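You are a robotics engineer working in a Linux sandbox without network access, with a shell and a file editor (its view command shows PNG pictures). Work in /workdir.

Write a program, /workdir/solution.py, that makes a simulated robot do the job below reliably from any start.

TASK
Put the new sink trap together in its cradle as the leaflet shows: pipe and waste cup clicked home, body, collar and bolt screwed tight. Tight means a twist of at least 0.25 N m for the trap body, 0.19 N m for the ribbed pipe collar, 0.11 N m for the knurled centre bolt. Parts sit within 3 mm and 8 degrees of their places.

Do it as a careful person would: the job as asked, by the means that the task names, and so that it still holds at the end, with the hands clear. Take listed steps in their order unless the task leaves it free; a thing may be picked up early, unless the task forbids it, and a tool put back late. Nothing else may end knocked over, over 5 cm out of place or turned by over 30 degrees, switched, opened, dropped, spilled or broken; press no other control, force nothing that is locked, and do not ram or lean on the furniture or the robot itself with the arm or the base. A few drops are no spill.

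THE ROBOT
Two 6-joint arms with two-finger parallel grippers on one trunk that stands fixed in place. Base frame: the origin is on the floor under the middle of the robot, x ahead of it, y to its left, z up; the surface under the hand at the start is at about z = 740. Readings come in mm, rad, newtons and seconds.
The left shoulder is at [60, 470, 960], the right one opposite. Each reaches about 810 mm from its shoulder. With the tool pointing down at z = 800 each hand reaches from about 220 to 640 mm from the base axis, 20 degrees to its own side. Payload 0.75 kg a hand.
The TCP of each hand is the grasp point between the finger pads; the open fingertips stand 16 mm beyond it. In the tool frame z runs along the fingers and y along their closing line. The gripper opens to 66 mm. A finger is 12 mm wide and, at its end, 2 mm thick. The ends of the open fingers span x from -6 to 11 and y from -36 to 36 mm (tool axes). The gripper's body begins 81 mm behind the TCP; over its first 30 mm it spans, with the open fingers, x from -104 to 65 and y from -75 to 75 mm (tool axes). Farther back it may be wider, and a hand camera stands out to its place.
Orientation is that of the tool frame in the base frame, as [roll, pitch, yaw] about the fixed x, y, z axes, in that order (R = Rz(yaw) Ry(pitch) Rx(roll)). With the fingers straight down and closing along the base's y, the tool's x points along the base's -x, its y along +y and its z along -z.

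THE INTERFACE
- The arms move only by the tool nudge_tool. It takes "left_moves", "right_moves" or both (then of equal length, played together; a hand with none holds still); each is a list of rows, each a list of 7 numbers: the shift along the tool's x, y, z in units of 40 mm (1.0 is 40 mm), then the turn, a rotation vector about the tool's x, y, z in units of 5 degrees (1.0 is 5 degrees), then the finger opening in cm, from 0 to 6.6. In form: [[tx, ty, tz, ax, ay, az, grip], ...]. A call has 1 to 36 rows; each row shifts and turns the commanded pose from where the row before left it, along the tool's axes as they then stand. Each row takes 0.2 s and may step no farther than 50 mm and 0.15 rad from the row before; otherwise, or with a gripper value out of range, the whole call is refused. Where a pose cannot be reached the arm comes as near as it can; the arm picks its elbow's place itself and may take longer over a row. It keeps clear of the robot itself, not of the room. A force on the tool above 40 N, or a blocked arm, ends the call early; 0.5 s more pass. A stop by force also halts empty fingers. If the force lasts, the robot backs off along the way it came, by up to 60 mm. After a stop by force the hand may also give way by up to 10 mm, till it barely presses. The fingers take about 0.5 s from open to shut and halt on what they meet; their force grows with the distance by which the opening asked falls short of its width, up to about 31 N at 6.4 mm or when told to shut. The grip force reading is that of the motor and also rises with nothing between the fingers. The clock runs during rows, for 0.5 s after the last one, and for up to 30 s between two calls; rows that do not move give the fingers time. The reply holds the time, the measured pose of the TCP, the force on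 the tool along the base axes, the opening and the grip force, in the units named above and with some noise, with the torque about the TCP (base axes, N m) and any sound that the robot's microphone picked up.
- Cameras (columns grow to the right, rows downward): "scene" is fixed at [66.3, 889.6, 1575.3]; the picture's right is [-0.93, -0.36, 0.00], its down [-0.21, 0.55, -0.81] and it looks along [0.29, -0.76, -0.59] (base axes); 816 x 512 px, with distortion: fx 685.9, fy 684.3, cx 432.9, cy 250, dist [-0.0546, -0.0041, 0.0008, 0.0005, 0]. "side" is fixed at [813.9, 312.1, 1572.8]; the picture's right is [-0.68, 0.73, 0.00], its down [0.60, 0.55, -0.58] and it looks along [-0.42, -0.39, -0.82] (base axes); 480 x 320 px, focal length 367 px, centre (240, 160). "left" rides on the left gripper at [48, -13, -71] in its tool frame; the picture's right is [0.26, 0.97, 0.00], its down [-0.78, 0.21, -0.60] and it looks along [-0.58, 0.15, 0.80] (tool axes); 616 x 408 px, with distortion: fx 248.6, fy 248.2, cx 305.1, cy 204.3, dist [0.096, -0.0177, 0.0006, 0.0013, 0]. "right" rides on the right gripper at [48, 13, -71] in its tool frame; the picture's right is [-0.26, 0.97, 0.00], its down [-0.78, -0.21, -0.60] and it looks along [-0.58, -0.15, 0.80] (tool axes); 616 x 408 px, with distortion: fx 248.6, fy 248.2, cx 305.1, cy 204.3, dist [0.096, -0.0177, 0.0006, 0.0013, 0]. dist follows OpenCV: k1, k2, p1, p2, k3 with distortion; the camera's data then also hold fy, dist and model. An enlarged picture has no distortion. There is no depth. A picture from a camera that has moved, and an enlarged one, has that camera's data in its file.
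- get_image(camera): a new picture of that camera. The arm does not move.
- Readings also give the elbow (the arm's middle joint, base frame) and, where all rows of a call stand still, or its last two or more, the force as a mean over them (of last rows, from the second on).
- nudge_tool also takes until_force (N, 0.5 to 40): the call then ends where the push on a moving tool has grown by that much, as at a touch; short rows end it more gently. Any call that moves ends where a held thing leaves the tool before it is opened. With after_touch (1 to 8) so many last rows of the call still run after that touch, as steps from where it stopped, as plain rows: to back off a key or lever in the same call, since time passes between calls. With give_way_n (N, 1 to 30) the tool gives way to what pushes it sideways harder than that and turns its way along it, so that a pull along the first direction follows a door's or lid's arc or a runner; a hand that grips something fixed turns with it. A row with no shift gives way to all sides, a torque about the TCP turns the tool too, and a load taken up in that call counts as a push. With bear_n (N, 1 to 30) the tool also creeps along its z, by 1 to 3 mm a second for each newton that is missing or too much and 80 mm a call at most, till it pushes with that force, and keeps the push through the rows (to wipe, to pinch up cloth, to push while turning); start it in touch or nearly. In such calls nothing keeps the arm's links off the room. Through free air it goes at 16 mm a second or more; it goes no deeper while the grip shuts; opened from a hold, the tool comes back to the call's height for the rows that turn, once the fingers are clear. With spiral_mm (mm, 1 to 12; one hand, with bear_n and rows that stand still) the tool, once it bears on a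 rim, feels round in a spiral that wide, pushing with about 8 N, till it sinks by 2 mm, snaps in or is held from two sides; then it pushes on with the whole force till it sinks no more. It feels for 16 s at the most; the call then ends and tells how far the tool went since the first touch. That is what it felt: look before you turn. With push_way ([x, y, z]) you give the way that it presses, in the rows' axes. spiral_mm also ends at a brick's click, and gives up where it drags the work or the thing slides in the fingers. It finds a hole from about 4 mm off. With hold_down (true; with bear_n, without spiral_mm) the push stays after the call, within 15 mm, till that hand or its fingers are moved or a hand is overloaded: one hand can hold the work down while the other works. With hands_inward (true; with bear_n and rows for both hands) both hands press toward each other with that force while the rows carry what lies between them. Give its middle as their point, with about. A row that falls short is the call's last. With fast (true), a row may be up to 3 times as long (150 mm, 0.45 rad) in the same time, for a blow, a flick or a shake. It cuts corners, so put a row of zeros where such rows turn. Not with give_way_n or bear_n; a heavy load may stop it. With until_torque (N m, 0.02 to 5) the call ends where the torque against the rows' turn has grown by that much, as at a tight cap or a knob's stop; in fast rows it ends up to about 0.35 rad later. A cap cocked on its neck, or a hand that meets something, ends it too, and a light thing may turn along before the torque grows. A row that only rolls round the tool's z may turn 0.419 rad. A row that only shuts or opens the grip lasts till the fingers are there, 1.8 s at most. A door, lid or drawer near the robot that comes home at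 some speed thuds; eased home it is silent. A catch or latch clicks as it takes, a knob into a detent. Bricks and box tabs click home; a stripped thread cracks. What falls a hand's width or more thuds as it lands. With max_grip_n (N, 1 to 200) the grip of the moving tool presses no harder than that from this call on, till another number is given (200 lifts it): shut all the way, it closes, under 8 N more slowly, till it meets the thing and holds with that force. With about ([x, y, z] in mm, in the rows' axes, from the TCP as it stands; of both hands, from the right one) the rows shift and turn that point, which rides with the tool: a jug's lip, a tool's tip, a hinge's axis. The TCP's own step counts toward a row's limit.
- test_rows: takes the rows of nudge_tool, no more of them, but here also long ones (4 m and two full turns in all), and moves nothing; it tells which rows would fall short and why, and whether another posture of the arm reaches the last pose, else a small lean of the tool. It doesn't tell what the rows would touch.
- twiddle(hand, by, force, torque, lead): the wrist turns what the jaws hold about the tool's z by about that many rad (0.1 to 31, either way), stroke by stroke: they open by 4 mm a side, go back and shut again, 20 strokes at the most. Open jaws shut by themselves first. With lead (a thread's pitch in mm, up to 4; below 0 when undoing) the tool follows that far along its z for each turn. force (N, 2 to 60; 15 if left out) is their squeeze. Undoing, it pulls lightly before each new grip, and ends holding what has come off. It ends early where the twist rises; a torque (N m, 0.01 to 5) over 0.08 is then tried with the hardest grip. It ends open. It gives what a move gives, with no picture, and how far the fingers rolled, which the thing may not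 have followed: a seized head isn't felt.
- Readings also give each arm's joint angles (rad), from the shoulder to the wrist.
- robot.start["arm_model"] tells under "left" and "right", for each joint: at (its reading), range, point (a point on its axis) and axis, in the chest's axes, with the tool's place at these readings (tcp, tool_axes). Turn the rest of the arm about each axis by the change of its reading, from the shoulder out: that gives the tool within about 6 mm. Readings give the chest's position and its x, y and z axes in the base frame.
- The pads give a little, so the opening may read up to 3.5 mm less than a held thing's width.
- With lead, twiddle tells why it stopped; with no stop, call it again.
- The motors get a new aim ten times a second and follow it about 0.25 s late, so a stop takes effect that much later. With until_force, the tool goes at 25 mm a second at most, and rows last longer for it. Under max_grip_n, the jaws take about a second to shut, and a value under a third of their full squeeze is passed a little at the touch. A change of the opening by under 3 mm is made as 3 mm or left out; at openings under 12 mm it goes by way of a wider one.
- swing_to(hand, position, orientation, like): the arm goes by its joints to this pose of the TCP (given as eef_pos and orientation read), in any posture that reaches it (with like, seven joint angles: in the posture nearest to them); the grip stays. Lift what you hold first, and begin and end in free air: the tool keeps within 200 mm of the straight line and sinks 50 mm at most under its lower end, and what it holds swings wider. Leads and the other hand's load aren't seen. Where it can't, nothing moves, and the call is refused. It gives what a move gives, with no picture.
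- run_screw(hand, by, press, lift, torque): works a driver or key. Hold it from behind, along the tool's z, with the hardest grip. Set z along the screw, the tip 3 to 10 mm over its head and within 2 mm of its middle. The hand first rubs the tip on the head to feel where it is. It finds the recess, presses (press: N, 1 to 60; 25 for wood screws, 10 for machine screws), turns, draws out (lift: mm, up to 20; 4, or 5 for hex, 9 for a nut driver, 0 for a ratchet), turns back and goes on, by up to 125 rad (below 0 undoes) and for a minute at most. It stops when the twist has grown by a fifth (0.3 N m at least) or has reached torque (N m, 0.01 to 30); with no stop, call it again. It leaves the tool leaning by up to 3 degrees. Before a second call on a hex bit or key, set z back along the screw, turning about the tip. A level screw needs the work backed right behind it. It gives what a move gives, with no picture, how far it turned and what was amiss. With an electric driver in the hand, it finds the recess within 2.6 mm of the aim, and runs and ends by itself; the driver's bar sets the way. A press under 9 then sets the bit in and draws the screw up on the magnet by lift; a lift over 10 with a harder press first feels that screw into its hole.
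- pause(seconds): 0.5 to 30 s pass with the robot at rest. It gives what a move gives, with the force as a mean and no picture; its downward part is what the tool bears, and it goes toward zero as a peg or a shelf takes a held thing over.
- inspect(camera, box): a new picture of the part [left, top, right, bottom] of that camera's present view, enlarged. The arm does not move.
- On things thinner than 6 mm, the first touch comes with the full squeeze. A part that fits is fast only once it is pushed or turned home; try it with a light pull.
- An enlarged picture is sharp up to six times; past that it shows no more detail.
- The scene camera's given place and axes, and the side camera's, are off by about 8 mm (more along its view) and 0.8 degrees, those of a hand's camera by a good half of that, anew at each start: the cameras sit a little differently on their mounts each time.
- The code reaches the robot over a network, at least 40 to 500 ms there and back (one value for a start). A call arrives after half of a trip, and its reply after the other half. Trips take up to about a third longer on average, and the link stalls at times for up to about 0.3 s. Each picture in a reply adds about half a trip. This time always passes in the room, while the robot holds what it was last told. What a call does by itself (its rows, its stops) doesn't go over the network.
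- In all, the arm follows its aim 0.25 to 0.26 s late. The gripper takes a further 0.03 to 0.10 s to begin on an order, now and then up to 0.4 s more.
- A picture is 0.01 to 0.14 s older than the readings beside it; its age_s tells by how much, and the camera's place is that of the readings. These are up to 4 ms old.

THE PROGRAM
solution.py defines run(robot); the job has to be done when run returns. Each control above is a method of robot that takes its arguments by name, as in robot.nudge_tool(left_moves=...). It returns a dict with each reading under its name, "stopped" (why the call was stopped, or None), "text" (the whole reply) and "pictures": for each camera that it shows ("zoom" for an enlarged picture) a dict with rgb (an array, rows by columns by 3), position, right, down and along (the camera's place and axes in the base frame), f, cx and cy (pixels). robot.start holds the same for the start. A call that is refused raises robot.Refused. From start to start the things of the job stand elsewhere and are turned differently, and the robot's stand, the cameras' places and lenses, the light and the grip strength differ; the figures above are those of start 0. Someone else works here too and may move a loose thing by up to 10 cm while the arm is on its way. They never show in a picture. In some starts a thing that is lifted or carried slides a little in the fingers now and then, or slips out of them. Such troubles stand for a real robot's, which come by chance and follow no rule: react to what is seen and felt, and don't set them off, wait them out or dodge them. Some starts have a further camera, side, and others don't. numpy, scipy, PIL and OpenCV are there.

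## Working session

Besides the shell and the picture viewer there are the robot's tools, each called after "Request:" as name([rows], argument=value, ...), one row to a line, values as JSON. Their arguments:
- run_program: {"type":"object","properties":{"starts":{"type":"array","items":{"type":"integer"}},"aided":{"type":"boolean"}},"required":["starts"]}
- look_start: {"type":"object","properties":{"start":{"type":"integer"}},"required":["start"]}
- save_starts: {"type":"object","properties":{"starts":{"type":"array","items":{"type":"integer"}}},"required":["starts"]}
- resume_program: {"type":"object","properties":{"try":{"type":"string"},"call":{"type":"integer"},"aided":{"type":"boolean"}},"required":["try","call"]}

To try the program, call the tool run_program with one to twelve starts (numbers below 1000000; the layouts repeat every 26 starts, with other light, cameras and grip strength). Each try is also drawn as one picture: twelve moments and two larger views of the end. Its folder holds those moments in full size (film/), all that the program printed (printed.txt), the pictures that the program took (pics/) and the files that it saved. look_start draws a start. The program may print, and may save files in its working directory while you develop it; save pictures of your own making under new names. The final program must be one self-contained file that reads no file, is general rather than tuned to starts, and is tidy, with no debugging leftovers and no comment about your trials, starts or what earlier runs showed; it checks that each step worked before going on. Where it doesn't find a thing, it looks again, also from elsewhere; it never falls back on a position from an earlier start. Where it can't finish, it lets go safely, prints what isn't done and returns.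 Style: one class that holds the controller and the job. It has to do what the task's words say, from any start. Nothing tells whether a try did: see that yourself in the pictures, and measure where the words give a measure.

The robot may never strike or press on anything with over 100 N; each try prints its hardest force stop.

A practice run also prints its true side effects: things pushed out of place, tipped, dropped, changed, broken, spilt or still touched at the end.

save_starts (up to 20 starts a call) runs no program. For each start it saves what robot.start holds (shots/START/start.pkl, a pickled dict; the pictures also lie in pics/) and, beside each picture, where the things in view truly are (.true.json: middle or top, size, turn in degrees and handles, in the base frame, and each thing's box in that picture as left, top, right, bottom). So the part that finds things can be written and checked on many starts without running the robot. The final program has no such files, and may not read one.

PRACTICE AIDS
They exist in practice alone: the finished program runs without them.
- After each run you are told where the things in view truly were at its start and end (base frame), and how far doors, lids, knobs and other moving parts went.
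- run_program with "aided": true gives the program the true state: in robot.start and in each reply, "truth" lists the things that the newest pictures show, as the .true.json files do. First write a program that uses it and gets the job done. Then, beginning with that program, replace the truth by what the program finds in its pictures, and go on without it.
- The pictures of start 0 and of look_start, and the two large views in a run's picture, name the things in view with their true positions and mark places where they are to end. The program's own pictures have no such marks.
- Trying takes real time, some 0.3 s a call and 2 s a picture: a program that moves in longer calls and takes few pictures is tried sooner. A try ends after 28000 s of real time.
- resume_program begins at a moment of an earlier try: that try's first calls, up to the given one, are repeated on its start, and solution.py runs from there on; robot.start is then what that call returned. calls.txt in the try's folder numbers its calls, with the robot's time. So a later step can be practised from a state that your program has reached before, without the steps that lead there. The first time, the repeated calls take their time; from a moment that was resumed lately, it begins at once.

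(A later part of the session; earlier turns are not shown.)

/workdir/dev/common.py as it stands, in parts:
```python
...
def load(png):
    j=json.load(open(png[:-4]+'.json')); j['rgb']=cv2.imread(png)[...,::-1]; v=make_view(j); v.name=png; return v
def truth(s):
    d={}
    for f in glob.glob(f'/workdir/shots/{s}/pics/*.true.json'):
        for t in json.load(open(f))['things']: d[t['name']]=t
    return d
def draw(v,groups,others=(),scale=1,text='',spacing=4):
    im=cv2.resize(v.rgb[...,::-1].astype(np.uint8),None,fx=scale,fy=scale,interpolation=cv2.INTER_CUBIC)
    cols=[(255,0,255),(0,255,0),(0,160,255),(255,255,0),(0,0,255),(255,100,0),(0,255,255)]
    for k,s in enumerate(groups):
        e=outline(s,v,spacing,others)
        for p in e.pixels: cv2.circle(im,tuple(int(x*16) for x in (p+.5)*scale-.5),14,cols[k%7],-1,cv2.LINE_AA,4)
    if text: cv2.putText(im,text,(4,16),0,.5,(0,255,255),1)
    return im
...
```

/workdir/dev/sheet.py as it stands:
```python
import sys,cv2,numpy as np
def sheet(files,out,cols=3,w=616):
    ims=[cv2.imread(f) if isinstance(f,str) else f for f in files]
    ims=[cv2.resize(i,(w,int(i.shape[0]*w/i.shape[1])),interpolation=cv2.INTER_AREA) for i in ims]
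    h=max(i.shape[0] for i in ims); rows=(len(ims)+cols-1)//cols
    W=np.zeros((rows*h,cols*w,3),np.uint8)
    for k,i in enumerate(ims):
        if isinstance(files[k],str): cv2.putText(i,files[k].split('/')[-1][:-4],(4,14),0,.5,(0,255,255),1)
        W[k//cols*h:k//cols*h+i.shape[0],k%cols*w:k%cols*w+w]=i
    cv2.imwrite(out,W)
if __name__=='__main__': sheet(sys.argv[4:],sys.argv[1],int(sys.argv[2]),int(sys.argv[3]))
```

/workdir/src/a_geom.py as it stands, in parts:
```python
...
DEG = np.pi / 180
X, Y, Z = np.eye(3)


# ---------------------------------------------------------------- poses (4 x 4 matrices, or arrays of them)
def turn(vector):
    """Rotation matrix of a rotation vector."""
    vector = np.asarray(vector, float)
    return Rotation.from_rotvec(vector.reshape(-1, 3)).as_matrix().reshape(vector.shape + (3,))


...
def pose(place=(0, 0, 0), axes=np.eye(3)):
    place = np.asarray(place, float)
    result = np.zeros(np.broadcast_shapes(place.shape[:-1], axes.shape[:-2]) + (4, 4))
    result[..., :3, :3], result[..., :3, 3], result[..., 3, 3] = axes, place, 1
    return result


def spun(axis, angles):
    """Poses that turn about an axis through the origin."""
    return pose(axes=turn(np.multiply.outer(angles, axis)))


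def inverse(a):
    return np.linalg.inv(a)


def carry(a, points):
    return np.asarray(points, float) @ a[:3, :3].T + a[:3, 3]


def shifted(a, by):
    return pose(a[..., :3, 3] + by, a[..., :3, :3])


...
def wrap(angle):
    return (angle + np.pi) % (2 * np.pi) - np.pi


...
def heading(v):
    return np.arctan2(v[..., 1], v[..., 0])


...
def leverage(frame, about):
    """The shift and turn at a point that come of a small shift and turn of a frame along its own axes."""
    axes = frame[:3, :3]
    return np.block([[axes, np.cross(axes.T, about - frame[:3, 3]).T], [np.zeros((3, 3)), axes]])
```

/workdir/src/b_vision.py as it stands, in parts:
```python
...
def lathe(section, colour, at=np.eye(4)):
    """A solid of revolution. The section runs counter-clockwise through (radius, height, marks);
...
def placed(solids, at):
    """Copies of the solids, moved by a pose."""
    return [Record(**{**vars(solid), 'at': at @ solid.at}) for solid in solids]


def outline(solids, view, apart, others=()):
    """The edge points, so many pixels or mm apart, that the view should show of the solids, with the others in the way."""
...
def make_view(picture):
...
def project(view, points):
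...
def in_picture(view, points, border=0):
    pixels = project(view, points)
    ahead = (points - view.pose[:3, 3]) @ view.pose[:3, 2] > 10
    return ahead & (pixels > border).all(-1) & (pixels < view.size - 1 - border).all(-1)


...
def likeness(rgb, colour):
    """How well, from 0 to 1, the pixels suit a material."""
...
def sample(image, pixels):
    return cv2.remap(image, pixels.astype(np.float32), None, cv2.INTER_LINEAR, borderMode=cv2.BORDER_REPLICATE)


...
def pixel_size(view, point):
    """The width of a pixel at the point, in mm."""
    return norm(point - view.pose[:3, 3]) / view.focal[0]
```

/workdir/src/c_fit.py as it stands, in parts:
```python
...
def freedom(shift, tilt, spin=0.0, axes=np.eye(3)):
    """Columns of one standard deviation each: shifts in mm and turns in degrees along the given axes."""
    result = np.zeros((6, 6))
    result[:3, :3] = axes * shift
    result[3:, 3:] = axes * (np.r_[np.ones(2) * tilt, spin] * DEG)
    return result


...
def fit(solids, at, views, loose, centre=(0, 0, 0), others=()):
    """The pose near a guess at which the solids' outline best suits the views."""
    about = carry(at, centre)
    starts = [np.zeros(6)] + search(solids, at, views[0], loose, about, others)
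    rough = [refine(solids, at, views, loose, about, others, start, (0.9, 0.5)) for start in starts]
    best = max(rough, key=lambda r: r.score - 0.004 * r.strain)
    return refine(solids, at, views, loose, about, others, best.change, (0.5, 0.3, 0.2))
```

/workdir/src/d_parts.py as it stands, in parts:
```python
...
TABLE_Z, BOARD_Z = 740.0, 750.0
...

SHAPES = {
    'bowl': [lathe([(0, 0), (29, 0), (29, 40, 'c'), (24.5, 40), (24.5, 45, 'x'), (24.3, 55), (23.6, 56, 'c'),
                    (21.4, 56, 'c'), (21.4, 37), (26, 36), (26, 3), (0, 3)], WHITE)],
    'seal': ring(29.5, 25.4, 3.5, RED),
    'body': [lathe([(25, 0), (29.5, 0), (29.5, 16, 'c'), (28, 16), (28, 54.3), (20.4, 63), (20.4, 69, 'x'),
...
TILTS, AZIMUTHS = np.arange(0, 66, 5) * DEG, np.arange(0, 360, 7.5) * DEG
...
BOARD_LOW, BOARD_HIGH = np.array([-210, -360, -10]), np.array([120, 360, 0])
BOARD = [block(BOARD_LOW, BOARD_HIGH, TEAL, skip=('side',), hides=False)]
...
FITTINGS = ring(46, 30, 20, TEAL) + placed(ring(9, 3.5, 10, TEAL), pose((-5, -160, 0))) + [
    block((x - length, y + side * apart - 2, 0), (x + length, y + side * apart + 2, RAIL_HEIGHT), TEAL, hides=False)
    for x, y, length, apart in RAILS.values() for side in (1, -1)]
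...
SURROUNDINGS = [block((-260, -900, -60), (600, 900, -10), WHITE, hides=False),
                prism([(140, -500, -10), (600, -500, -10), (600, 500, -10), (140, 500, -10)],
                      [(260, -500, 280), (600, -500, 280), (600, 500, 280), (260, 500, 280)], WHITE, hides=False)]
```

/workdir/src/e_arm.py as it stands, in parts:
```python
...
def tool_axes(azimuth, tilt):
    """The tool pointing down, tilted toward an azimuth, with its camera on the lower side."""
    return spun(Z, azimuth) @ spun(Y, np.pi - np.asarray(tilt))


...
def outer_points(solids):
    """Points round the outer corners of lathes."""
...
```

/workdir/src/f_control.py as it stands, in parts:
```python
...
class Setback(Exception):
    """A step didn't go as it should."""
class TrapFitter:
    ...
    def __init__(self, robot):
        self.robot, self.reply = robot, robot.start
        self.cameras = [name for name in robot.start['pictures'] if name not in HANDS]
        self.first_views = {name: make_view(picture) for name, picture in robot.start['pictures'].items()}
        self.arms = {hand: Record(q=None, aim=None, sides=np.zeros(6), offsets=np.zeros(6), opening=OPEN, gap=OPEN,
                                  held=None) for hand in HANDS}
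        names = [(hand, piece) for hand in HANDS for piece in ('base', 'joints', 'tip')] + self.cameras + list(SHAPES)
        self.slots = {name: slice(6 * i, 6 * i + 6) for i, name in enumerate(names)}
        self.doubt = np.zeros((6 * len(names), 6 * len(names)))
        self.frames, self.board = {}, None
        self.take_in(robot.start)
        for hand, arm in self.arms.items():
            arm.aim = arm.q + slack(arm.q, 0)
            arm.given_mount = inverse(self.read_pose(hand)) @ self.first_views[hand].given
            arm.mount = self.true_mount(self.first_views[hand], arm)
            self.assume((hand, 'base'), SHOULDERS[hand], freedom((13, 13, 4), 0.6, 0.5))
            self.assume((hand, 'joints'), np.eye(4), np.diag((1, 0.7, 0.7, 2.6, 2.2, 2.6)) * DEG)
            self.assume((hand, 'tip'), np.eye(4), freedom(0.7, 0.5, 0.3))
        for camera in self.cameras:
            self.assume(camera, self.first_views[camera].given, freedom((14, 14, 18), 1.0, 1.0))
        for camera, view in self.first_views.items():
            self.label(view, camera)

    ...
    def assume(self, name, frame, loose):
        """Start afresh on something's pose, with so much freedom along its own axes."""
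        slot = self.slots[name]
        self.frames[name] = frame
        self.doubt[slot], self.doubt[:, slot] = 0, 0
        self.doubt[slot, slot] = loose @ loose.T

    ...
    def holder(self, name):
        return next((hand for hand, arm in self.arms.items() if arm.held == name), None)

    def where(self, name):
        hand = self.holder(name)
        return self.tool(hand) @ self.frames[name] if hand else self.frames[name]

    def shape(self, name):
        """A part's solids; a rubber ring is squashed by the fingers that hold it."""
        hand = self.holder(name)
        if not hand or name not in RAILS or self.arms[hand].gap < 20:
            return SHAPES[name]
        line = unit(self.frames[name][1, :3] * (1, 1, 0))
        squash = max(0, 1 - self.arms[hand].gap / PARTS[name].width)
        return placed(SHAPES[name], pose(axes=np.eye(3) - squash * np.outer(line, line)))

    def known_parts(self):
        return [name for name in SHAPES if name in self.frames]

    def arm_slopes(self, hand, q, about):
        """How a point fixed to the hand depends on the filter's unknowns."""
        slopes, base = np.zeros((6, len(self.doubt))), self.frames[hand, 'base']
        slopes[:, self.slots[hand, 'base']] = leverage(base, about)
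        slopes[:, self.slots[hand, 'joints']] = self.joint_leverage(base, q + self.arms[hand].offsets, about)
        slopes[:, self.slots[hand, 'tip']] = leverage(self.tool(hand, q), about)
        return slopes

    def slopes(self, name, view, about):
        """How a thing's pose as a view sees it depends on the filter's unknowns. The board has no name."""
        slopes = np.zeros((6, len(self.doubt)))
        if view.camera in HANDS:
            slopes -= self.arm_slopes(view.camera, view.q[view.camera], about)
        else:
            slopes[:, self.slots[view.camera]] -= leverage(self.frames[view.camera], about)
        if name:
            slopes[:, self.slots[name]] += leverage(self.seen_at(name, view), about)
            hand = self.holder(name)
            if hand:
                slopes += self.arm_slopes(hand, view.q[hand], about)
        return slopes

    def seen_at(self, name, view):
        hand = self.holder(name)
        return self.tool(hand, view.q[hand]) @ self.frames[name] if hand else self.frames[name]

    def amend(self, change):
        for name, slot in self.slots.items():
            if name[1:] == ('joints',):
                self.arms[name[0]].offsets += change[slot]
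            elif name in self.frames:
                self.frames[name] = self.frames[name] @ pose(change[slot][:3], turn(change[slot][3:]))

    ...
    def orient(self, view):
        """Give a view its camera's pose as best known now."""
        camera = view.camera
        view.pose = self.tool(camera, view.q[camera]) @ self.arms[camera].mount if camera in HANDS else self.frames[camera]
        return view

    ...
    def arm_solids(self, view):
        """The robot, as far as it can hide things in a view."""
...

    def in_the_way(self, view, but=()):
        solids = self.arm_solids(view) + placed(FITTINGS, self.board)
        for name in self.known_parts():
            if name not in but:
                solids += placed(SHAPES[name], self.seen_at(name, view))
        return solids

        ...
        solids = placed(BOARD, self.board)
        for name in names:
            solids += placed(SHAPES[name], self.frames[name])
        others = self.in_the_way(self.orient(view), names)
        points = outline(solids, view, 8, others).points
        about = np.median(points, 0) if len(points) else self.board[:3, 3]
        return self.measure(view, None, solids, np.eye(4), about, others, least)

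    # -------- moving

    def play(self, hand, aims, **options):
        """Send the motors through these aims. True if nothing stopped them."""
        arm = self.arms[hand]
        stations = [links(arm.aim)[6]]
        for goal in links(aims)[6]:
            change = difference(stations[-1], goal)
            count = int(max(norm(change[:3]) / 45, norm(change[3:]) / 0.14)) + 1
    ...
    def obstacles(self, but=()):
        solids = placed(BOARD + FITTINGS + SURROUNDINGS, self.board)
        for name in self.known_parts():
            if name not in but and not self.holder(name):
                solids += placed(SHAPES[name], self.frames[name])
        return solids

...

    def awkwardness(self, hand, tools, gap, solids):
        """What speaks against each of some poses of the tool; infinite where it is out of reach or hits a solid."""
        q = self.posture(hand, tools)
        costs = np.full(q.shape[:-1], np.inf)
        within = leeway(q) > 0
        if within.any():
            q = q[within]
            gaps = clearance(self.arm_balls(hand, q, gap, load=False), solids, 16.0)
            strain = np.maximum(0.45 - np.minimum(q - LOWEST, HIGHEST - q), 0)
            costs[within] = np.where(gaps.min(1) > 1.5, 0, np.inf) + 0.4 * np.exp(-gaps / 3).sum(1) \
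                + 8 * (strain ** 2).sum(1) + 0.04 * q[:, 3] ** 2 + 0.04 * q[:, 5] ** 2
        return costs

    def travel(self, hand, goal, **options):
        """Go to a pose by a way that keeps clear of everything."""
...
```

```bash
cd /workdir; mkdir -p old && cp -r src old/src1 && cp dev/lab.py old/lab1.py; python - <<'E'
s=open('src/f_control.py').read()
s=s.replace("""differs from its readings; every picture feeds it. The board's pose is the fixed point that the rest refers to.\"\"\"""","""differs from its readings; every picture feeds it. The parts that are in their places make up the 'trap'.\"\"\"""")
s=s.replace("""        names = [(hand, piece) for hand in HANDS for piece in ('base', 'joints', 'tip')] + self.cameras + list(SHAPES)
""","""        self.solids = dict(SHAPES, board=BOARD, trap=BOWL)
        names = [(hand, piece) for hand in HANDS for piece in ('base', 'joints', 'tip')] + self.cameras + list(self.solids)
""")
s=s.replace("self.frames, self.board = {}, None","self.frames = {}")
s=s.replace("freedom((13, 13, 4), 0.6, 0.5)","freedom((3, 3, 4), 0.5, 0.5)").replace("freedom((14, 14, 18), 1.0, 1.0)","freedom((8, 8, 15), 0.9, 0.9)")
a=s.index("    def shape(self, name):"); b=s.index("    def arm_slopes")
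s=s[:a]+'''    def things(self, but=()):
        """The trap and the other parts whose places are known."""
        return [name for name in self.solids if name in self.frames and name not in ('board', *but)]

    def corners(self, name):
        return carry(self.where(name), outer_points(self.solids[name]))

    def loosen(self, name, shift, tilt, spin=0.0):
        """Allow for a thing having moved by about so many mm and degrees."""
        slot = self.slots[name]
        self.doubt[slot, slot] += freedom(shift, tilt, spin) ** 2

    def loosen_board(self, shift):
        """Allow for the board having slid by about so many mm, with all that lies on it."""
        slopes = np.zeros((len(self.doubt), 6))
        for name in ['board'] + self.things():
            if not self.holder(name):
                slopes[self.slots[name]] = inverse(leverage(self.frames[name], self.frames['board'][:3, 3]))
        slopes = slopes @ freedom((shift, shift, 0), 0, 0.15 * shift)
        self.doubt += slopes @ slopes.T

'''+s[b:]
s=s.replace("unknowns. The board has no name.","unknowns.")
s=s.replace("""        if name:
            slopes[:, self.slots[name]] += leverage(self.seen_at(name, view), about)
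            hand = self.holder(name)
            if hand:
                slopes += self.arm_slopes(hand, view.q[hand], about)
""","""        slopes[:, self.slots[name]] += leverage(self.seen_at(name, view), about)
        hand = self.holder(name)
        if hand:
            slopes += self.arm_slopes(hand, view.q[hand], about)
""")
a=s.index("    def in_the_way"); b=s.index("    # -------- moving")
s=s[:a]+'''    def in_the_way(self, view, name):
        """What can hide a thing in a view."""
        solids = self.arm_solids(view) + placed(FITTINGS, self.frames['board'])
        for other in self.things(but=[name]):
            solids += placed(self.solids[other], self.seen_at(other, view))
        return solids

    def compare(self, view, name):
        """Fit a thing to a view within what the filter allows."""
        solids, at, others = self.solids[name], self.seen_at(name, self.orient(view)), self.in_the_way(view, name)
        points = outline(placed(solids, at), view, 8, others).points
        about = points.mean(0) if len(points) else at[:3, 3]
        slopes = self.slopes(name, view, about)
        depth = np.r_[0.003 * (about - view.pose[:3, 3]), 0, 0, 0]
        floor = freedom(0.06 + 0.3 * pixel_size(view, about), *[0.06 if name == 'board' else 0.25] * 2) ** 2
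        prior = slopes @ self.doubt @ slopes.T + floor + np.outer(depth, depth)
        found = fit(solids, at, [view], np.linalg.cholesky(prior), carry(inverse(at), about), others)
        found.prior, found.gain = prior, self.doubt @ slopes.T @ np.linalg.inv(prior)
        return found

    def see(self, view, name, least=0.45):
        """Whether a view shows a thing about where it is believed to be; if so, the filter learns from that."""
        found = self.compare(view, name)
        if found.score < least or found.count < 25 or found.strain > 40:
            return False
        self.amend(found.gain @ found.change)
        self.doubt -= found.gain @ (found.prior - found.spread) @ found.gain.T
        self.doubt = (self.doubt + self.doubt.T) / 2
        return True

'''+s[b:]
s=s.replace("""        solids = placed(BOARD + FITTINGS + SURROUNDINGS, self.board)
        for name in self.known_parts():
            if name not in but and not self.holder(name):
                solids += placed(SHAPES[name], self.frames[name])
""","""        solids = placed(BOARD + FITTINGS + SURROUNDINGS, self.frames['board'])
        for name in self.things(but):
            if not self.holder(name):
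                solids += placed(self.solids[name], self.frames[name])
""")
open('src/f_control.py','w').write(s)
s=open('src/d_parts.py').read()
a=s.index("    'bowl': [lathe"); b=s.index("    'seal': ring")
s=s[:a]+s[b:]
s=s.replace("SHAPES = {","""BOWL = [lathe([(0, 0), (29, 0), (29, 40, 'c'), (24.5, 40), (24.5, 45, 'x'), (24.3, 55), (23.6, 56, 'c'),
               (21.4, 56, 'c'), (21.4, 37), (26, 36), (26, 3), (0, 3)], WHITE)]
SHAPES = {""")
open('src/d_parts.py','w').write(s)
E
cat > src/g_job.py <<'E'

    # -------- finding things

    def face(self, hand, point, distance, steepness):
        """Bring a hand's camera to where it sees a point clear of the fingers, from about so far and so steeply."""
        azimuths, steep, far = np.meshgrid(AZIMUTHS, steepness + np.arange(-20, 21, 10) * DEG, (1, 0.8, 1.25))
        axes = tool_axes(azimuths, np.pi / 2 - steep - 14 * DEG)
        sight = np.stack([np.cos(azimuths) * np.cos(steep), np.sin(azimuths) * np.cos(steep), -np.sin(steep)], -1)
        tools = shifted(axes, point - distance * far[..., None] * sight - (axes @ self.arms[hand].mount)[..., :3, 3])
        costs = self.awkwardness(hand, tools, OPEN, self.obstacles(), least=14) + 8 * (steep - steepness) ** 2 \
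            + 10 * np.log(far) ** 2 + wrap(azimuths - heading(point - SHOULDERS[hand][:3, 3])) ** 2
        if np.isinf(costs.min()):
            raise Setback('there is no place to look from')
        self.arms[hand].opening = OPEN
        self.travel(hand, tools[np.unravel_index(costs.argmin(), costs.shape)], relax=True)

    def find_board(self):
        """Find the board by its colour, and from it how the cameras truly stand."""
        views = [self.first_views[camera] for camera in self.cameras]
        self.assume('board', teal_board(views), freedom((25, 25, 0), 0, 2))
        for view in views + [self.first_views[hand] for hand in HANDS]:
            self.see(view, 'board', 0.35)

    def overview(self):
        """Pictures that show the board and the table round it, piece by piece."""
        views = []
        for x in (-150, 70):
            for hand, side in zip(HANDS, (1, -1)):
                self.face(hand, carry(self.frames['board'], (x, 220 * side, 0)), 400, (70 if x < 0 else 55) * DEG)
                whole = self.look(hand)
                self.see(whole, 'board', 0.35)
                views.append(whole)
                for y in (110, 340):
                    area = carry(self.frames['board'], np.add((x, y * side, 20), SQUARE * 115))
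                    views.append(self.look(hand, area, 20))
        return views
E
cat >> src/c_fit.py <<'E'


def teal_board(views):
    """The pose at which the board covers the most teal in the views."""
    cell, corner = 5.0, np.array([-100, -900])
    xs, ys = np.meshgrid(np.arange(240), np.arange(360))
    places = np.stack([corner[0] + cell * xs, corner[1] + cell * ys, BOARD_Z + 0 * xs], -1)
    votes = np.zeros(xs.shape, np.float32)
    for view in views:
        rgb = sample(view.rgb, project(view, places))
        votes += in_picture(view, places) * (2 * likeness(rgb, TEAL) - likeness(rgb, WHITE) - 0.1)
    best = []
    reach = np.stack([*np.meshgrid(*[np.arange(-90, 91) * cell] * 2), np.zeros((181, 181))], -1)
    for angle in np.arange(-30, 31, 2) * DEG:
        local = carry(spun(Z, -angle), reach)
        covered = ((local >= BOARD_LOW) & (local <= BOARD_HIGH)).all(-1).astype(np.float32)
        sums = cv2.filter2D(votes, -1, covered, borderType=cv2.BORDER_CONSTANT)
        best.append((sums.max(), angle, sums.argmax()))
    _, angle, index = max(best)
    return pose(places.reshape(-1, 3)[index], turn(angle * Z))
E
python - <<'E'
s=open('/workdir/src/f_control.py').read()
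s=s.replace("def awkwardness(self, hand, tools, gap, solids):","def awkwardness(self, hand, tools, gap, solids, least=1.5):").replace("gaps.min(1) > 1.5","gaps.min(1) > least")
open('/workdir/src/f_control.py','w').write(s)
s=open('/workdir/src/a_geom.py').read()
s=s.replace("X, Y, Z = np.eye(3)\n","X, Y, Z = np.eye(3)\nSQUARE = np.array([(1, 1, 0), (-1, 1, 0), (-1, -1, 0), (1, -1, 0)])\n")
open('/workdir/src/a_geom.py','w').write(s)
E
cat > dev/lab.py <<'E'
"""Development helpers: a subclass with logging."""
from common import *
import re,traceback
NM={'red bowl seal':'seal','blue pipe washer':'washer','black waste gasket':'gasket','trap bowl':'trap','trap body':'body','tail pipe':'pipe','ribbed pipe collar':'collar','waste cup':'cup','waste flange':'flange','knurled centre bolt':'bolt','domed stopper':'stopper','teal trap board':'board'}
def layout(s): return {NM.get(k,k):t for k,t in truth(s%26).items()}
class Lab(TrapFitter):
    n=0; pictures=True; calls=0
    def log(self,*a): print('%4d %5.0f'%(self.calls,self.reply['t']),*a,flush=True)
    def rel(self,T): return carry(inverse(self.frames['board']),T[:3,3]).round(1)
    def compare(self,view,name):
        self.last=f=super().compare(view,name); return f
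    def see(self,view,name,*a,**k):
        ok=super().see(view,name,*a,**k); f=self.last; T=self.where(name)
        self.log('  see' if ok else '  MISS',name,view.camera,'%.2f n%d st%.1f'%(f.score,f.count,f.strain),'at',T[:3,3].round(1) if name=='board' else self.rel(T),'tilt',(T[:2,2]/DEG).round(1),'yaw %.1f'%(heading(T[:3,0])/DEG) if name in('body','board','trap') else '','#%d'%(self.n+1))
        self.shot(view,[name],('' if ok else 'MISS ')+name); return ok
    def shot(self,view,names,text=''):
        self.n+=1
        if not self.pictures: return
        self.orient(view); im=draw(view,[placed(self.solids[n],self.seen_at(n,view)) for n in names],self.in_the_way(view,names[0]),text=' '*12+text,spacing=7)
        cv2.imwrite('dbg_%03d.jpg'%self.n,im)
    def take_in(self,reply):
        super().take_in(reply)
        if reply is not self.robot.start:
            self.calls+=1; extra=[l for l in reply['text'].split('\n') if l and not l.startswith(('left_','right_','t:','chest','left joints','right joints','stops so far'))]
            if extra: self.log('  !',*extra)
    def look(self,*a,**k):
        self.calls+=1; return super().look(*a,**k)
    def state(self):
        d={k:v for k,v in vars(self).items() if k not in('robot','last')}
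        for v in d['first_views'].values(): v.cache={}
        return d
    def save(self,path,**more): pickle.dump(dict(self.state(),**more),open(path,'wb'))
    @classmethod
    def resume(cls,robot,path):
        L=cls.__new__(cls); vars(L).update(pickle.load(open(path,'rb'))); L.robot=robot or Record(start=None); return L
E
cat > /tmp/t.py <<'E'
import sys; sys.path.insert(0,'/workdir/dev')
from lab import *
for s in range(26):
    st=pickle.load(open(f'/workdir/shots/{s}/start.pkl','rb')); L=Lab(Record(start=st)); L.pictures=False; out=[]
    L.log=lambda *a: out.append(a[0].strip()[0]+' '+a[2]+' '+a[3])
    t0=time.time(); B=teal_board([L.first_views[c] for c in L.cameras]); t1=time.time(); L.find_board(); c=np.add(layout(s)['board']['centre'][:2],(45,0))
    print(s,(B[:2,3]-c).round(),'%.0f'%(heading(B[:3,0])/DEG),(L.frames['board'][:2,3]-c).round(),'%.1f'%(heading(L.frames['board'][:3,0])/DEG),out,'%.1f %.1f'%(t1-t0,time.time()-t1))
E
python /tmp/t.py
```

```text
0 [ -5. -10.] 0 [-4.  2.] -0.0 ['s scene 0.81 n331 st1.1', 's side 0.81 n294 st4.9', 's left 0.75 n224 st3.3', 's right 0.69 n229 st0.3'] 0.4 1.2
1 [-5.  5.] 0 [-3. -1.] 0.0 ['s scene 0.61 n412 st0.7', 's side 0.50 n306 st0.6', 's left 0.75 n255 st0.5', 's right 0.66 n177 st2.8'] 0.3 1.0
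2 [10.  0.] 0 [2. 3.] 0.3 ['s scene 0.86 n442 st0.2', 's side 0.56 n288 st1.9', 's left 0.67 n246 st3.2', 's right 0.75 n250 st2.1'] 0.3 1.2
3 [ 5. 20.] 2 [-2. -6.] 0.4 ['s scene 0.71 n458 st2.7', 'M side 0.34 n276 st1.3', 's left 0.75 n256 st4.9', 's right 0.55 n230 st1.9'] 0.3 1.3
4 [ 5. -5.] 0 [-2. -4.] -0.2 ['s scene 0.67 n359 st0.1', 's side 0.74 n303 st1.1', 's left 0.60 n176 st3.9', 's right 0.51 n189 st3.0'] 0.3 1.1
5 [10. -5.] 2 [-3.  3.] -0.0 ['s scene 0.66 n442 st3.5', 's side 0.57 n206 st0.4', 's left 0.66 n212 st0.7', 'M right 0.32 n110 st1.4'] 0.3 1.1
6 [-5. 10.] -2 [-7. -6.] -0.4 ['s scene 0.81 n343 st2.2', 's side 0.57 n312 st2.3', 's left 0.80 n218 st1.9', 's right 0.51 n216 st2.0'] 0.3 1.2
7 [ 15. -15.] 0 [ 2. -9.] 0.1 ['s scene 0.56 n263 st1.4', 's side 0.63 n279 st0.3', 's left 0.40 n177 st2.7', 'M right 0.18 n173 st0.9'] 0.3 1.1
8 [-20. -15.] 0 [-7.  1.] 0.0 ['s scene 0.65 n412 st1.0', 's side 0.46 n308 st1.5', 'M left 0.28 n248 st3.8', 's right 0.54 n228 st3.7'] 0.3 1.1
9 [ 25. -15.] 0 [2. 2.] -0.2 ['s scene 0.68 n472 st2.7', 's side 0.78 n214 st0.4', 's left 0.44 n215 st3.3', 's right 0.82 n192 st1.7'] 0.3 1.2
10 [-10.   5.] 0 [-1. -5.] 0.2 ['s scene 0.76 n527 st0.4', 's side 0.66 n194 st0.7', 's left 0.81 n112 st2.4', 's right 0.78 n239 st2.2'] 0.3 1.2
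11 [ 0. -5.] 0 [-5.  3.] -0.4 ['s scene 0.61 n433 st0.8', 's side 0.63 n323 st2.5', 's left 0.64 n220 st0.8', 'M right 0.35 n176 st1.3'] 0.3 1.2
12 [-5.  0.] 0 [-6.  2.] 0.2 ['s scene 0.54 n504 st1.2', 's side 0.58 n242 st0.8', 's left 0.56 n197 st4.2', 's right 0.46 n123 st4.1'] 0.3 1.2
13 [-10.   5.] 0 [-5.  4.] 0.4 ['s scene 0.75 n483 st0.3', 's side 0.76 n218 st0.7', 's left 0.61 n254 st0.9', 's right 0.79 n243 st7.5'] 0.3 1.2
14 [ 20. -10.] 0 [4. 1.] 0.3 ['s scene 0.85 n480 st1.9', 's side 0.89 n207 st0.2', 'M left 0.32 n243 st3.5', 's right 0.68 n220 st2.1'] 0.3 1.2
15 [ 0. -5.] 0 [-1.  3.] -0.4 ['s scene 0.67 n321 st0.8', 's side 0.79 n162 st0.1', 's left 0.79 n224 st2.7', 's right 0.74 n224 st3.7'] 0.3 1.2
16 [ 5. -5.] 0 [-7. -7.] -0.7 ['s scene 0.81 n460 st0.1', 's side 0.63 n310 st6.7', 's left 0.73 n267 st1.8', 's right 0.39 n180 st1.8'] 0.3 1.3
17 [10. -5.] 2 [-1.  1.] 0.2 ['M scene 0.23 n374 st2.1', 's side 0.43 n282 st2.1', 's left 0.58 n168 st3.2', 's right 0.43 n126 st5.9'] 0.3 1.2
18 [5. 0.] -2 [-3.  2.] -0.9 ['s scene 0.40 n388 st1.5', 'M side 0.32 n300 st2.9', 's left 0.43 n136 st2.5', 'M right 0.31 n242 st1.4'] 0.3 1.3
19 [-625.  800.] -30 [-625.  800.] -30.0 ['M scene 0.00 n0 st0.0', 'M side 0.04 n36 st0.1', 'M left 0.00 n0 st0.0', 'M right 0.00 n0 st0.0'] 0.3 0.5
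20 [ 5. 10.] 0 [ 2. -5.] -0.2 ['s scene 0.64 n501 st1.5', 's side 0.80 n241 st0.8', 's left 0.63 n179 st1.7', 's right 0.79 n215 st7.0'] 0.3 1.3
21 [5. 0.] 0 [-4.  2.] 0.2 ['s scene 0.61 n503 st1.6', 's side 0.81 n307 st3.9', 's left 0.37 n152 st1.4', 's right 0.64 n207 st2.1'] 0.3 1.3
22 [-15.   5.] 0 [-11.   8.] 0.2 ['s scene 0.66 n543 st0.5', 's side 0.76 n144 st1.0', 's left 0.53 n221 st2.1', 's right 0.76 n243 st2.8'] 0.3 1.4
23 [0. 5.] 0 [2. 1.] 0.1 ['s scene 0.84 n430 st1.6', 's side 0.95 n167 st0.9', 's left 0.53 n250 st2.1', 's right 0.76 n233 st9.0'] 0.3 1.2
24 [  0. -10.] 0 [-4. -6.] -0.3 ['s scene 0.83 n450 st0.2', 's side 0.50 n313 st2.7', 's left 0.39 n239 st2.1', 's right 0.49 n248 st1.4'] 0.3 1.4
25 [-10.   0.] -2 [-11.  -8.] -0.4 ['s scene 0.42 n490 st1.4', 's side 0.71 n308 st0.8', 's left 0.41 n155 st2.6', 'M right 0.19 n174 st3.4'] 0.3 1.3
```

```bash
cd /workdir; cat > /tmp/t.py <<'E'
import sys; sys.path.insert(0,'/workdir/dev')
from lab import *
ims=[]
for s in range(26):
    st=pickle.load(open(f'/workdir/shots/{s}/start.pkl','rb')); out=[]
    c=np.add(layout(s)['board']['centre'][:2],(45,0))
    for cam,p in st['pictures'].items():
        v=make_view(p); px=v.rgb[::4,::4].reshape(-1,3); br=px.min(1); w=np.median(px[br>np.percentile(br,80)],0)
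        P=np.array([(c[0]+x,c[1]+y,750) for x in range(-170,90,10) for y in range(-320,320,10)],float); P=P[in_picture(v,P)]
        t=sample(v.rgb,project(v,P)[None])[0]*200/w; t=t[(t[:,1]>t[:,0]*1.15)&(t[:,1]>45)]
        out.append('%s %s %s'%(cam[:2],w.astype(int),np.median(t,0).astype(int)))
        if s in (7,17,18,19,25): ims.append(np.ascontiguousarray(p['rgb'][...,::-1]))
    print(s,*out)
sheet(ims,'/tmp/s.jpg',4,420)
E
python /tmp/t.py
```

```text
0 sc [216 213 217] [ 74 110 116] ri [201 204 203] [ 92 135 144] le [209 207 201] [ 67 101 108] si [217 211 207] [ 72 107 114]
1 sc [233 226 216] [ 79 117 122] ri [236 236 226] [ 88 129 136] le [253 250 244] [ 71 105 108] si [240 230 223] [ 74 104 105]
2 sc [234 239 243] [ 68 102 107] ri [210 208 201] [ 80 117 123] le [221 215 211] [ 65  97 102] si [214 206 201] [64 94 97]
3 sc [200 198 190] [ 66 100 104] ri [194 191 181] [ 85 125 129] le [208 207 199] [62 94 98] si [215 195 179] [ 66  98 101]
4 sc [195 192 187] [ 75 110 116] ri [178 170 165] [ 95 139 147] le [200 200 193] [ 76 113 121] si [215 208 202] [ 72 105 112]
5 sc [237 236 222] [ 66  95 100] ri [212 203 188] [ 90 132 138] le [202 202 193] [ 67 101 105] si [183 180 171] [ 73 109 112]
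6 sc [237 243 235] [ 73 109 115] ri [223 214 204] [ 87 128 135] le [234 236 232] [ 78 114 121] si [239 229 220] [ 74 105 110]
7 sc [204 195 186] [ 68 102 104] ri [224 204 188] [ 91 130 135] le [224 219 208] [ 70 103 108] si [217 207 195] [ 80 117 122]
8 sc [196 197 194] [ 71 105 108] ri [197 202 195] [ 92 133 139] le [225 215 204] [ 72 106 110] si [231 222 215] [ 73 104 108]
9 sc [213 211 202] [ 77 115 120] ri [207 212 204] [ 92 134 141] le [248 244 234] [ 70 103 107] si [210 210 206] [ 73 108 111]
10 sc [179 174 164] [ 75 114 120] ri [208 210 205] [ 86 127 133] le [210 210 203] [ 67  99 105] si [216 212 202] [ 73 108 114]
11 sc [251 245 233] [ 77 113 119] ri [226 229 221] [ 91 134 139] le [197 196 189] [ 64  97 101] si [222 219 210] [ 77 109 113]
12 sc [229 218 206] [ 77 113 118] ri [213 214 211] [ 94 134 140] le [213 209 206] [ 78 114 118] si [254 249 241] [ 83 117 122]
13 sc [235 231 227] [ 75 112 118] ri [216 222 218] [ 82 122 127] le [227 226 219] [62 93 96] si [220 219 215] [ 81 119 124]
14 sc [233 235 232] [ 74 108 113] ri [187 189 186] [ 94 138 144] le [255 247 228] [68 95 99] si [229 234 230] [ 75 112 117]
15 sc [218 215 213] [ 64  99 106] ri [234 233 233] [ 89 132 139] le [198 202 207] [ 63  97 104] si [172 187 198] [ 60  94 100]
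16 sc [172 174 170] [ 78 118 122] ri [205 203 185] [ 92 132 138] le [251 250 240] [ 69 101 105] si [233 233 228] [ 71 102 106]
17 sc [222 204 186] [ 80 115 120] ri [195 192 184] [ 87 126 130] le [204 203 195] [ 70 103 107] si [254 243 231] [ 80 114 117]
18 sc [199 191 180] [ 78 113 118] ri [209 203 191] [ 88 126 133] le [220 211 198] [ 67  96 100] si [254 241 223] [66 92 95]
19 sc [188 177 158] [ 89 126 131] ri [210 205 192] [102 144 147] le [250 234 214] [ 75 107 108] si [244 224 206] [ 78 110 112]
20 sc [210 200 199] [ 77 109 116] ri [214 212 210] [ 88 130 137] le [213 210 208] [ 66  99 105] si [242 251 253] [ 81 119 129]
21 sc [234 227 223] [ 67  98 102] ri [225 222 214] [ 97 140 146] le [249 238 226] [ 71 102 105] si [218 220 211] [ 78 112 117]
22 sc [208 205 203] [ 85 118 121] ri [242 247 241] [103 146 152] le [245 244 238] [ 80 118 123] si [204 204 201] [ 79 118 123]
23 sc [227 232 224] [ 66  99 102] ri [205 208 197] [ 88 127 132] le [225 218 204] [ 65  97 100] si [207 219 215] [56 85 87]
24 sc [204 208 205] [ 78 117 124] ri [234 231 224] [ 88 129 136] le [237 228 222] [ 75 111 117] si [238 227 217] [ 75 108 113]
25 sc [239 228 211] [ 79 115 119] ri [212 198 181] [ 98 139 143] le [222 219 210] [ 70 101 104] si [228 224 218] [67 96 98]
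```

View /tmp/s.jpg

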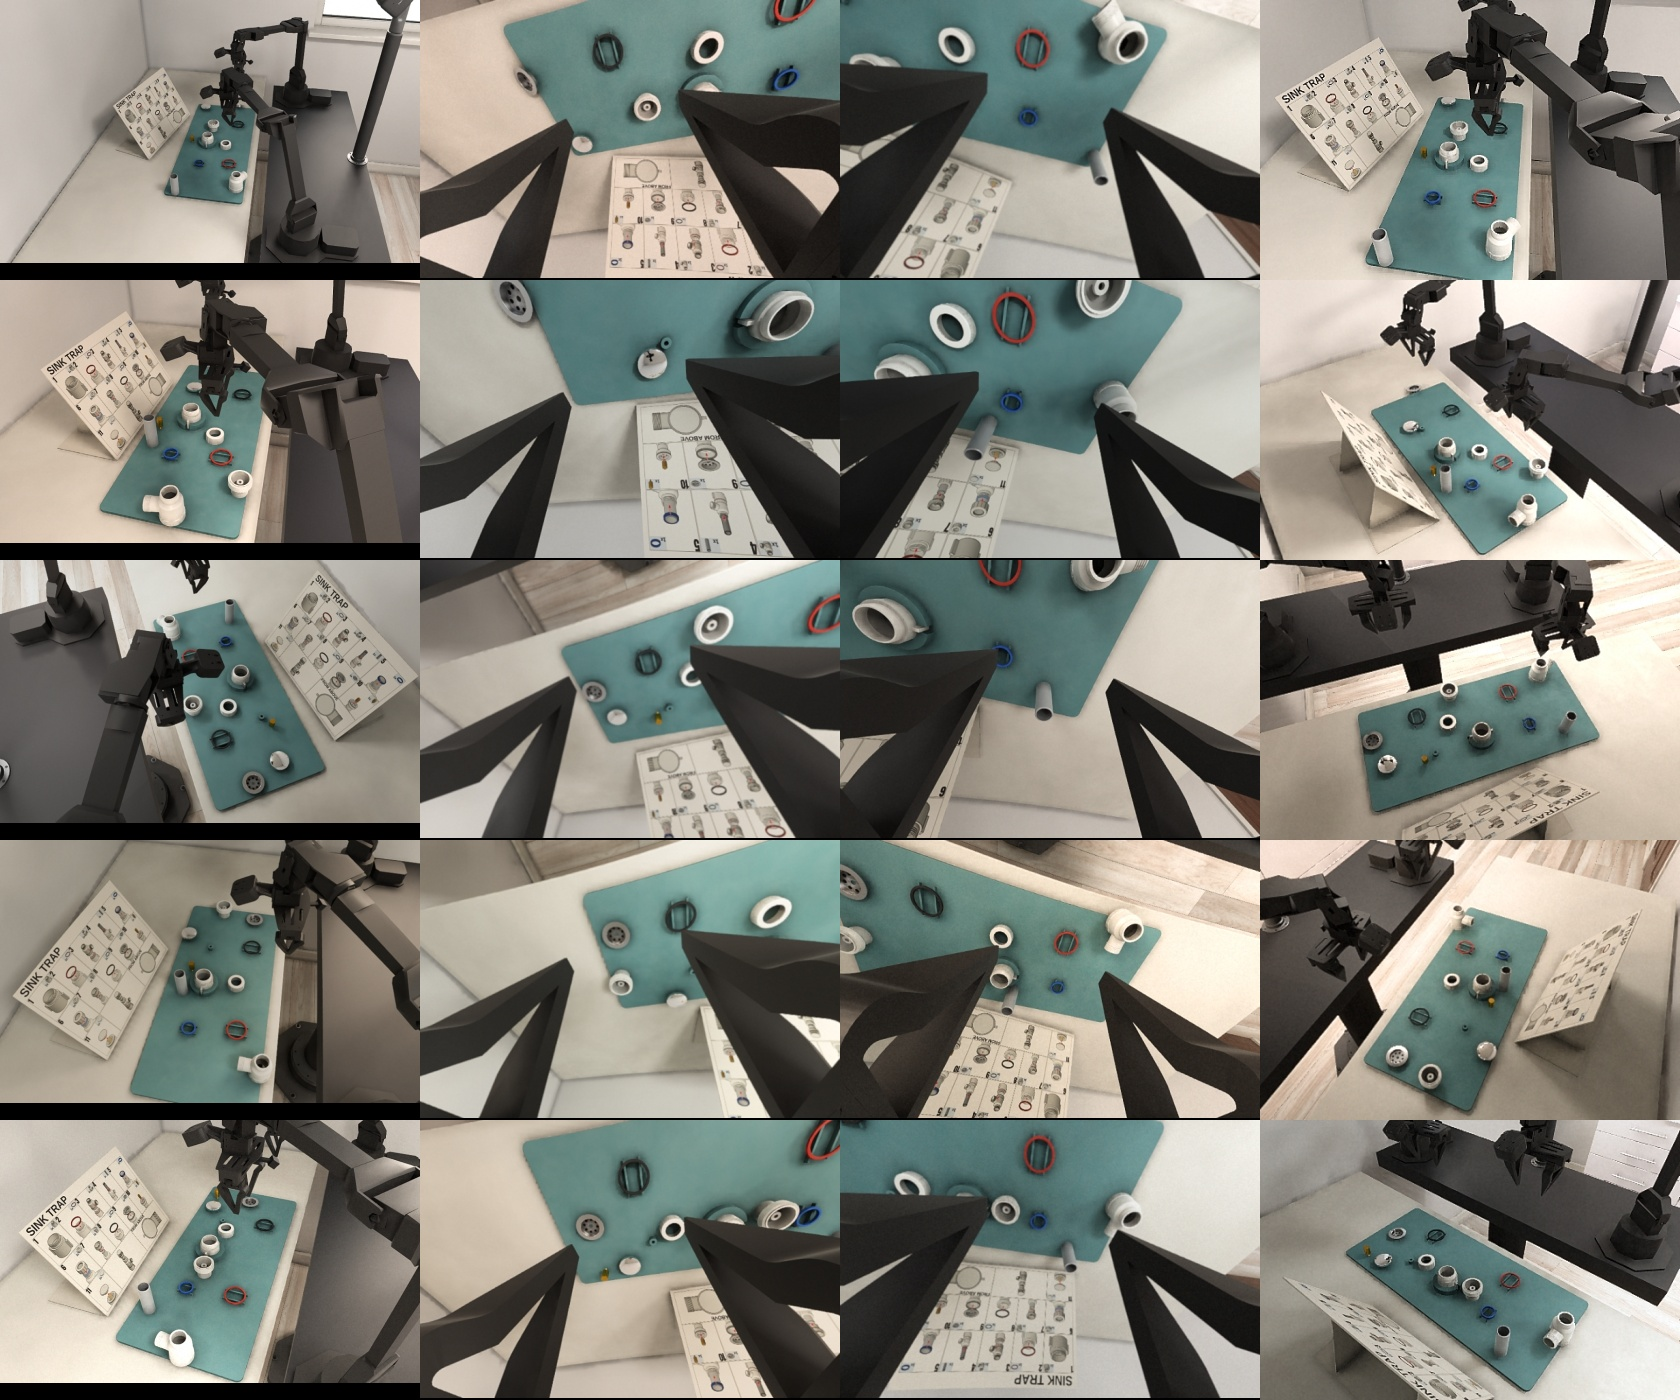

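```bash
cd /workdir; ls; ls src dev old old/src1; wc -l src/* dev/*.py
```

```text
dev
old
pics
runs
shots
solution.py
src
start0
dev:
__pycache__
bundle.py
common.py
kin.py
kin_1.pkl
kin_10.pkl
kin_15.pkl
kin_5.pkl
lab.py
last.sh
shapes0.py
sheet.py
state_body0.pkl
state_body1.pkl
state_body2.pkl
state_body3.pkl
state_body4.pkl
state_collar0.pkl
state_collar1.pkl
state_collar2.pkl
state_cup0.pkl
state_cup1.pkl
state_cup2.pkl
state_flange0.pkl
state_flange1.pkl
state_gasket0.pkl
state_gasket1.pkl
state_pipe0.pkl
state_pipe1.pkl
state_pipe2.pkl
state_seal0.pkl
state_seal1.pkl
state_seal2.pkl
state_seal3.pkl
state_seal4.pkl
state_washer0.pkl
state_washer1.pkl
state_washer2.pkl
t.py
t_finger.py
t_k.py
t_kin0.py
t_kin1.py
t_kin2.py
t_kin3.py
t_kin4.py
t_parts.py

old:
lab1.py
src1

old/src1:
a_geom.py
b_vision.py
c_fit.py
d_parts.py
e_arm.py
f_control.py
g_job.py

src:
a_geom.py
b_vision.py
c_fit.py
d_parts.py
e_arm.py
f_control.py
g_job.py
   98 src/a_geom.py
  240 src/b_vision.py
  156 src/c_fit.py
   75 src/d_parts.py
  119 src/e_arm.py
  366 src/f_control.py
   36 src/g_job.py
   38 dev/bundle.py
   27 dev/common.py
   76 dev/kin.py
   35 dev/lab.py
   39 dev/shapes0.py
   11 dev/sheet.py
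    5 dev/t.py
   35 dev/t_finger.py
    7 dev/t_k.py
   38 dev/t_kin0.py
   36 dev/t_kin1.py
   20 dev/t_kin2.py
   16 dev/t_kin3.py
   35 dev/t_kin4.py
   17 dev/t_parts.py
 1525 total
```

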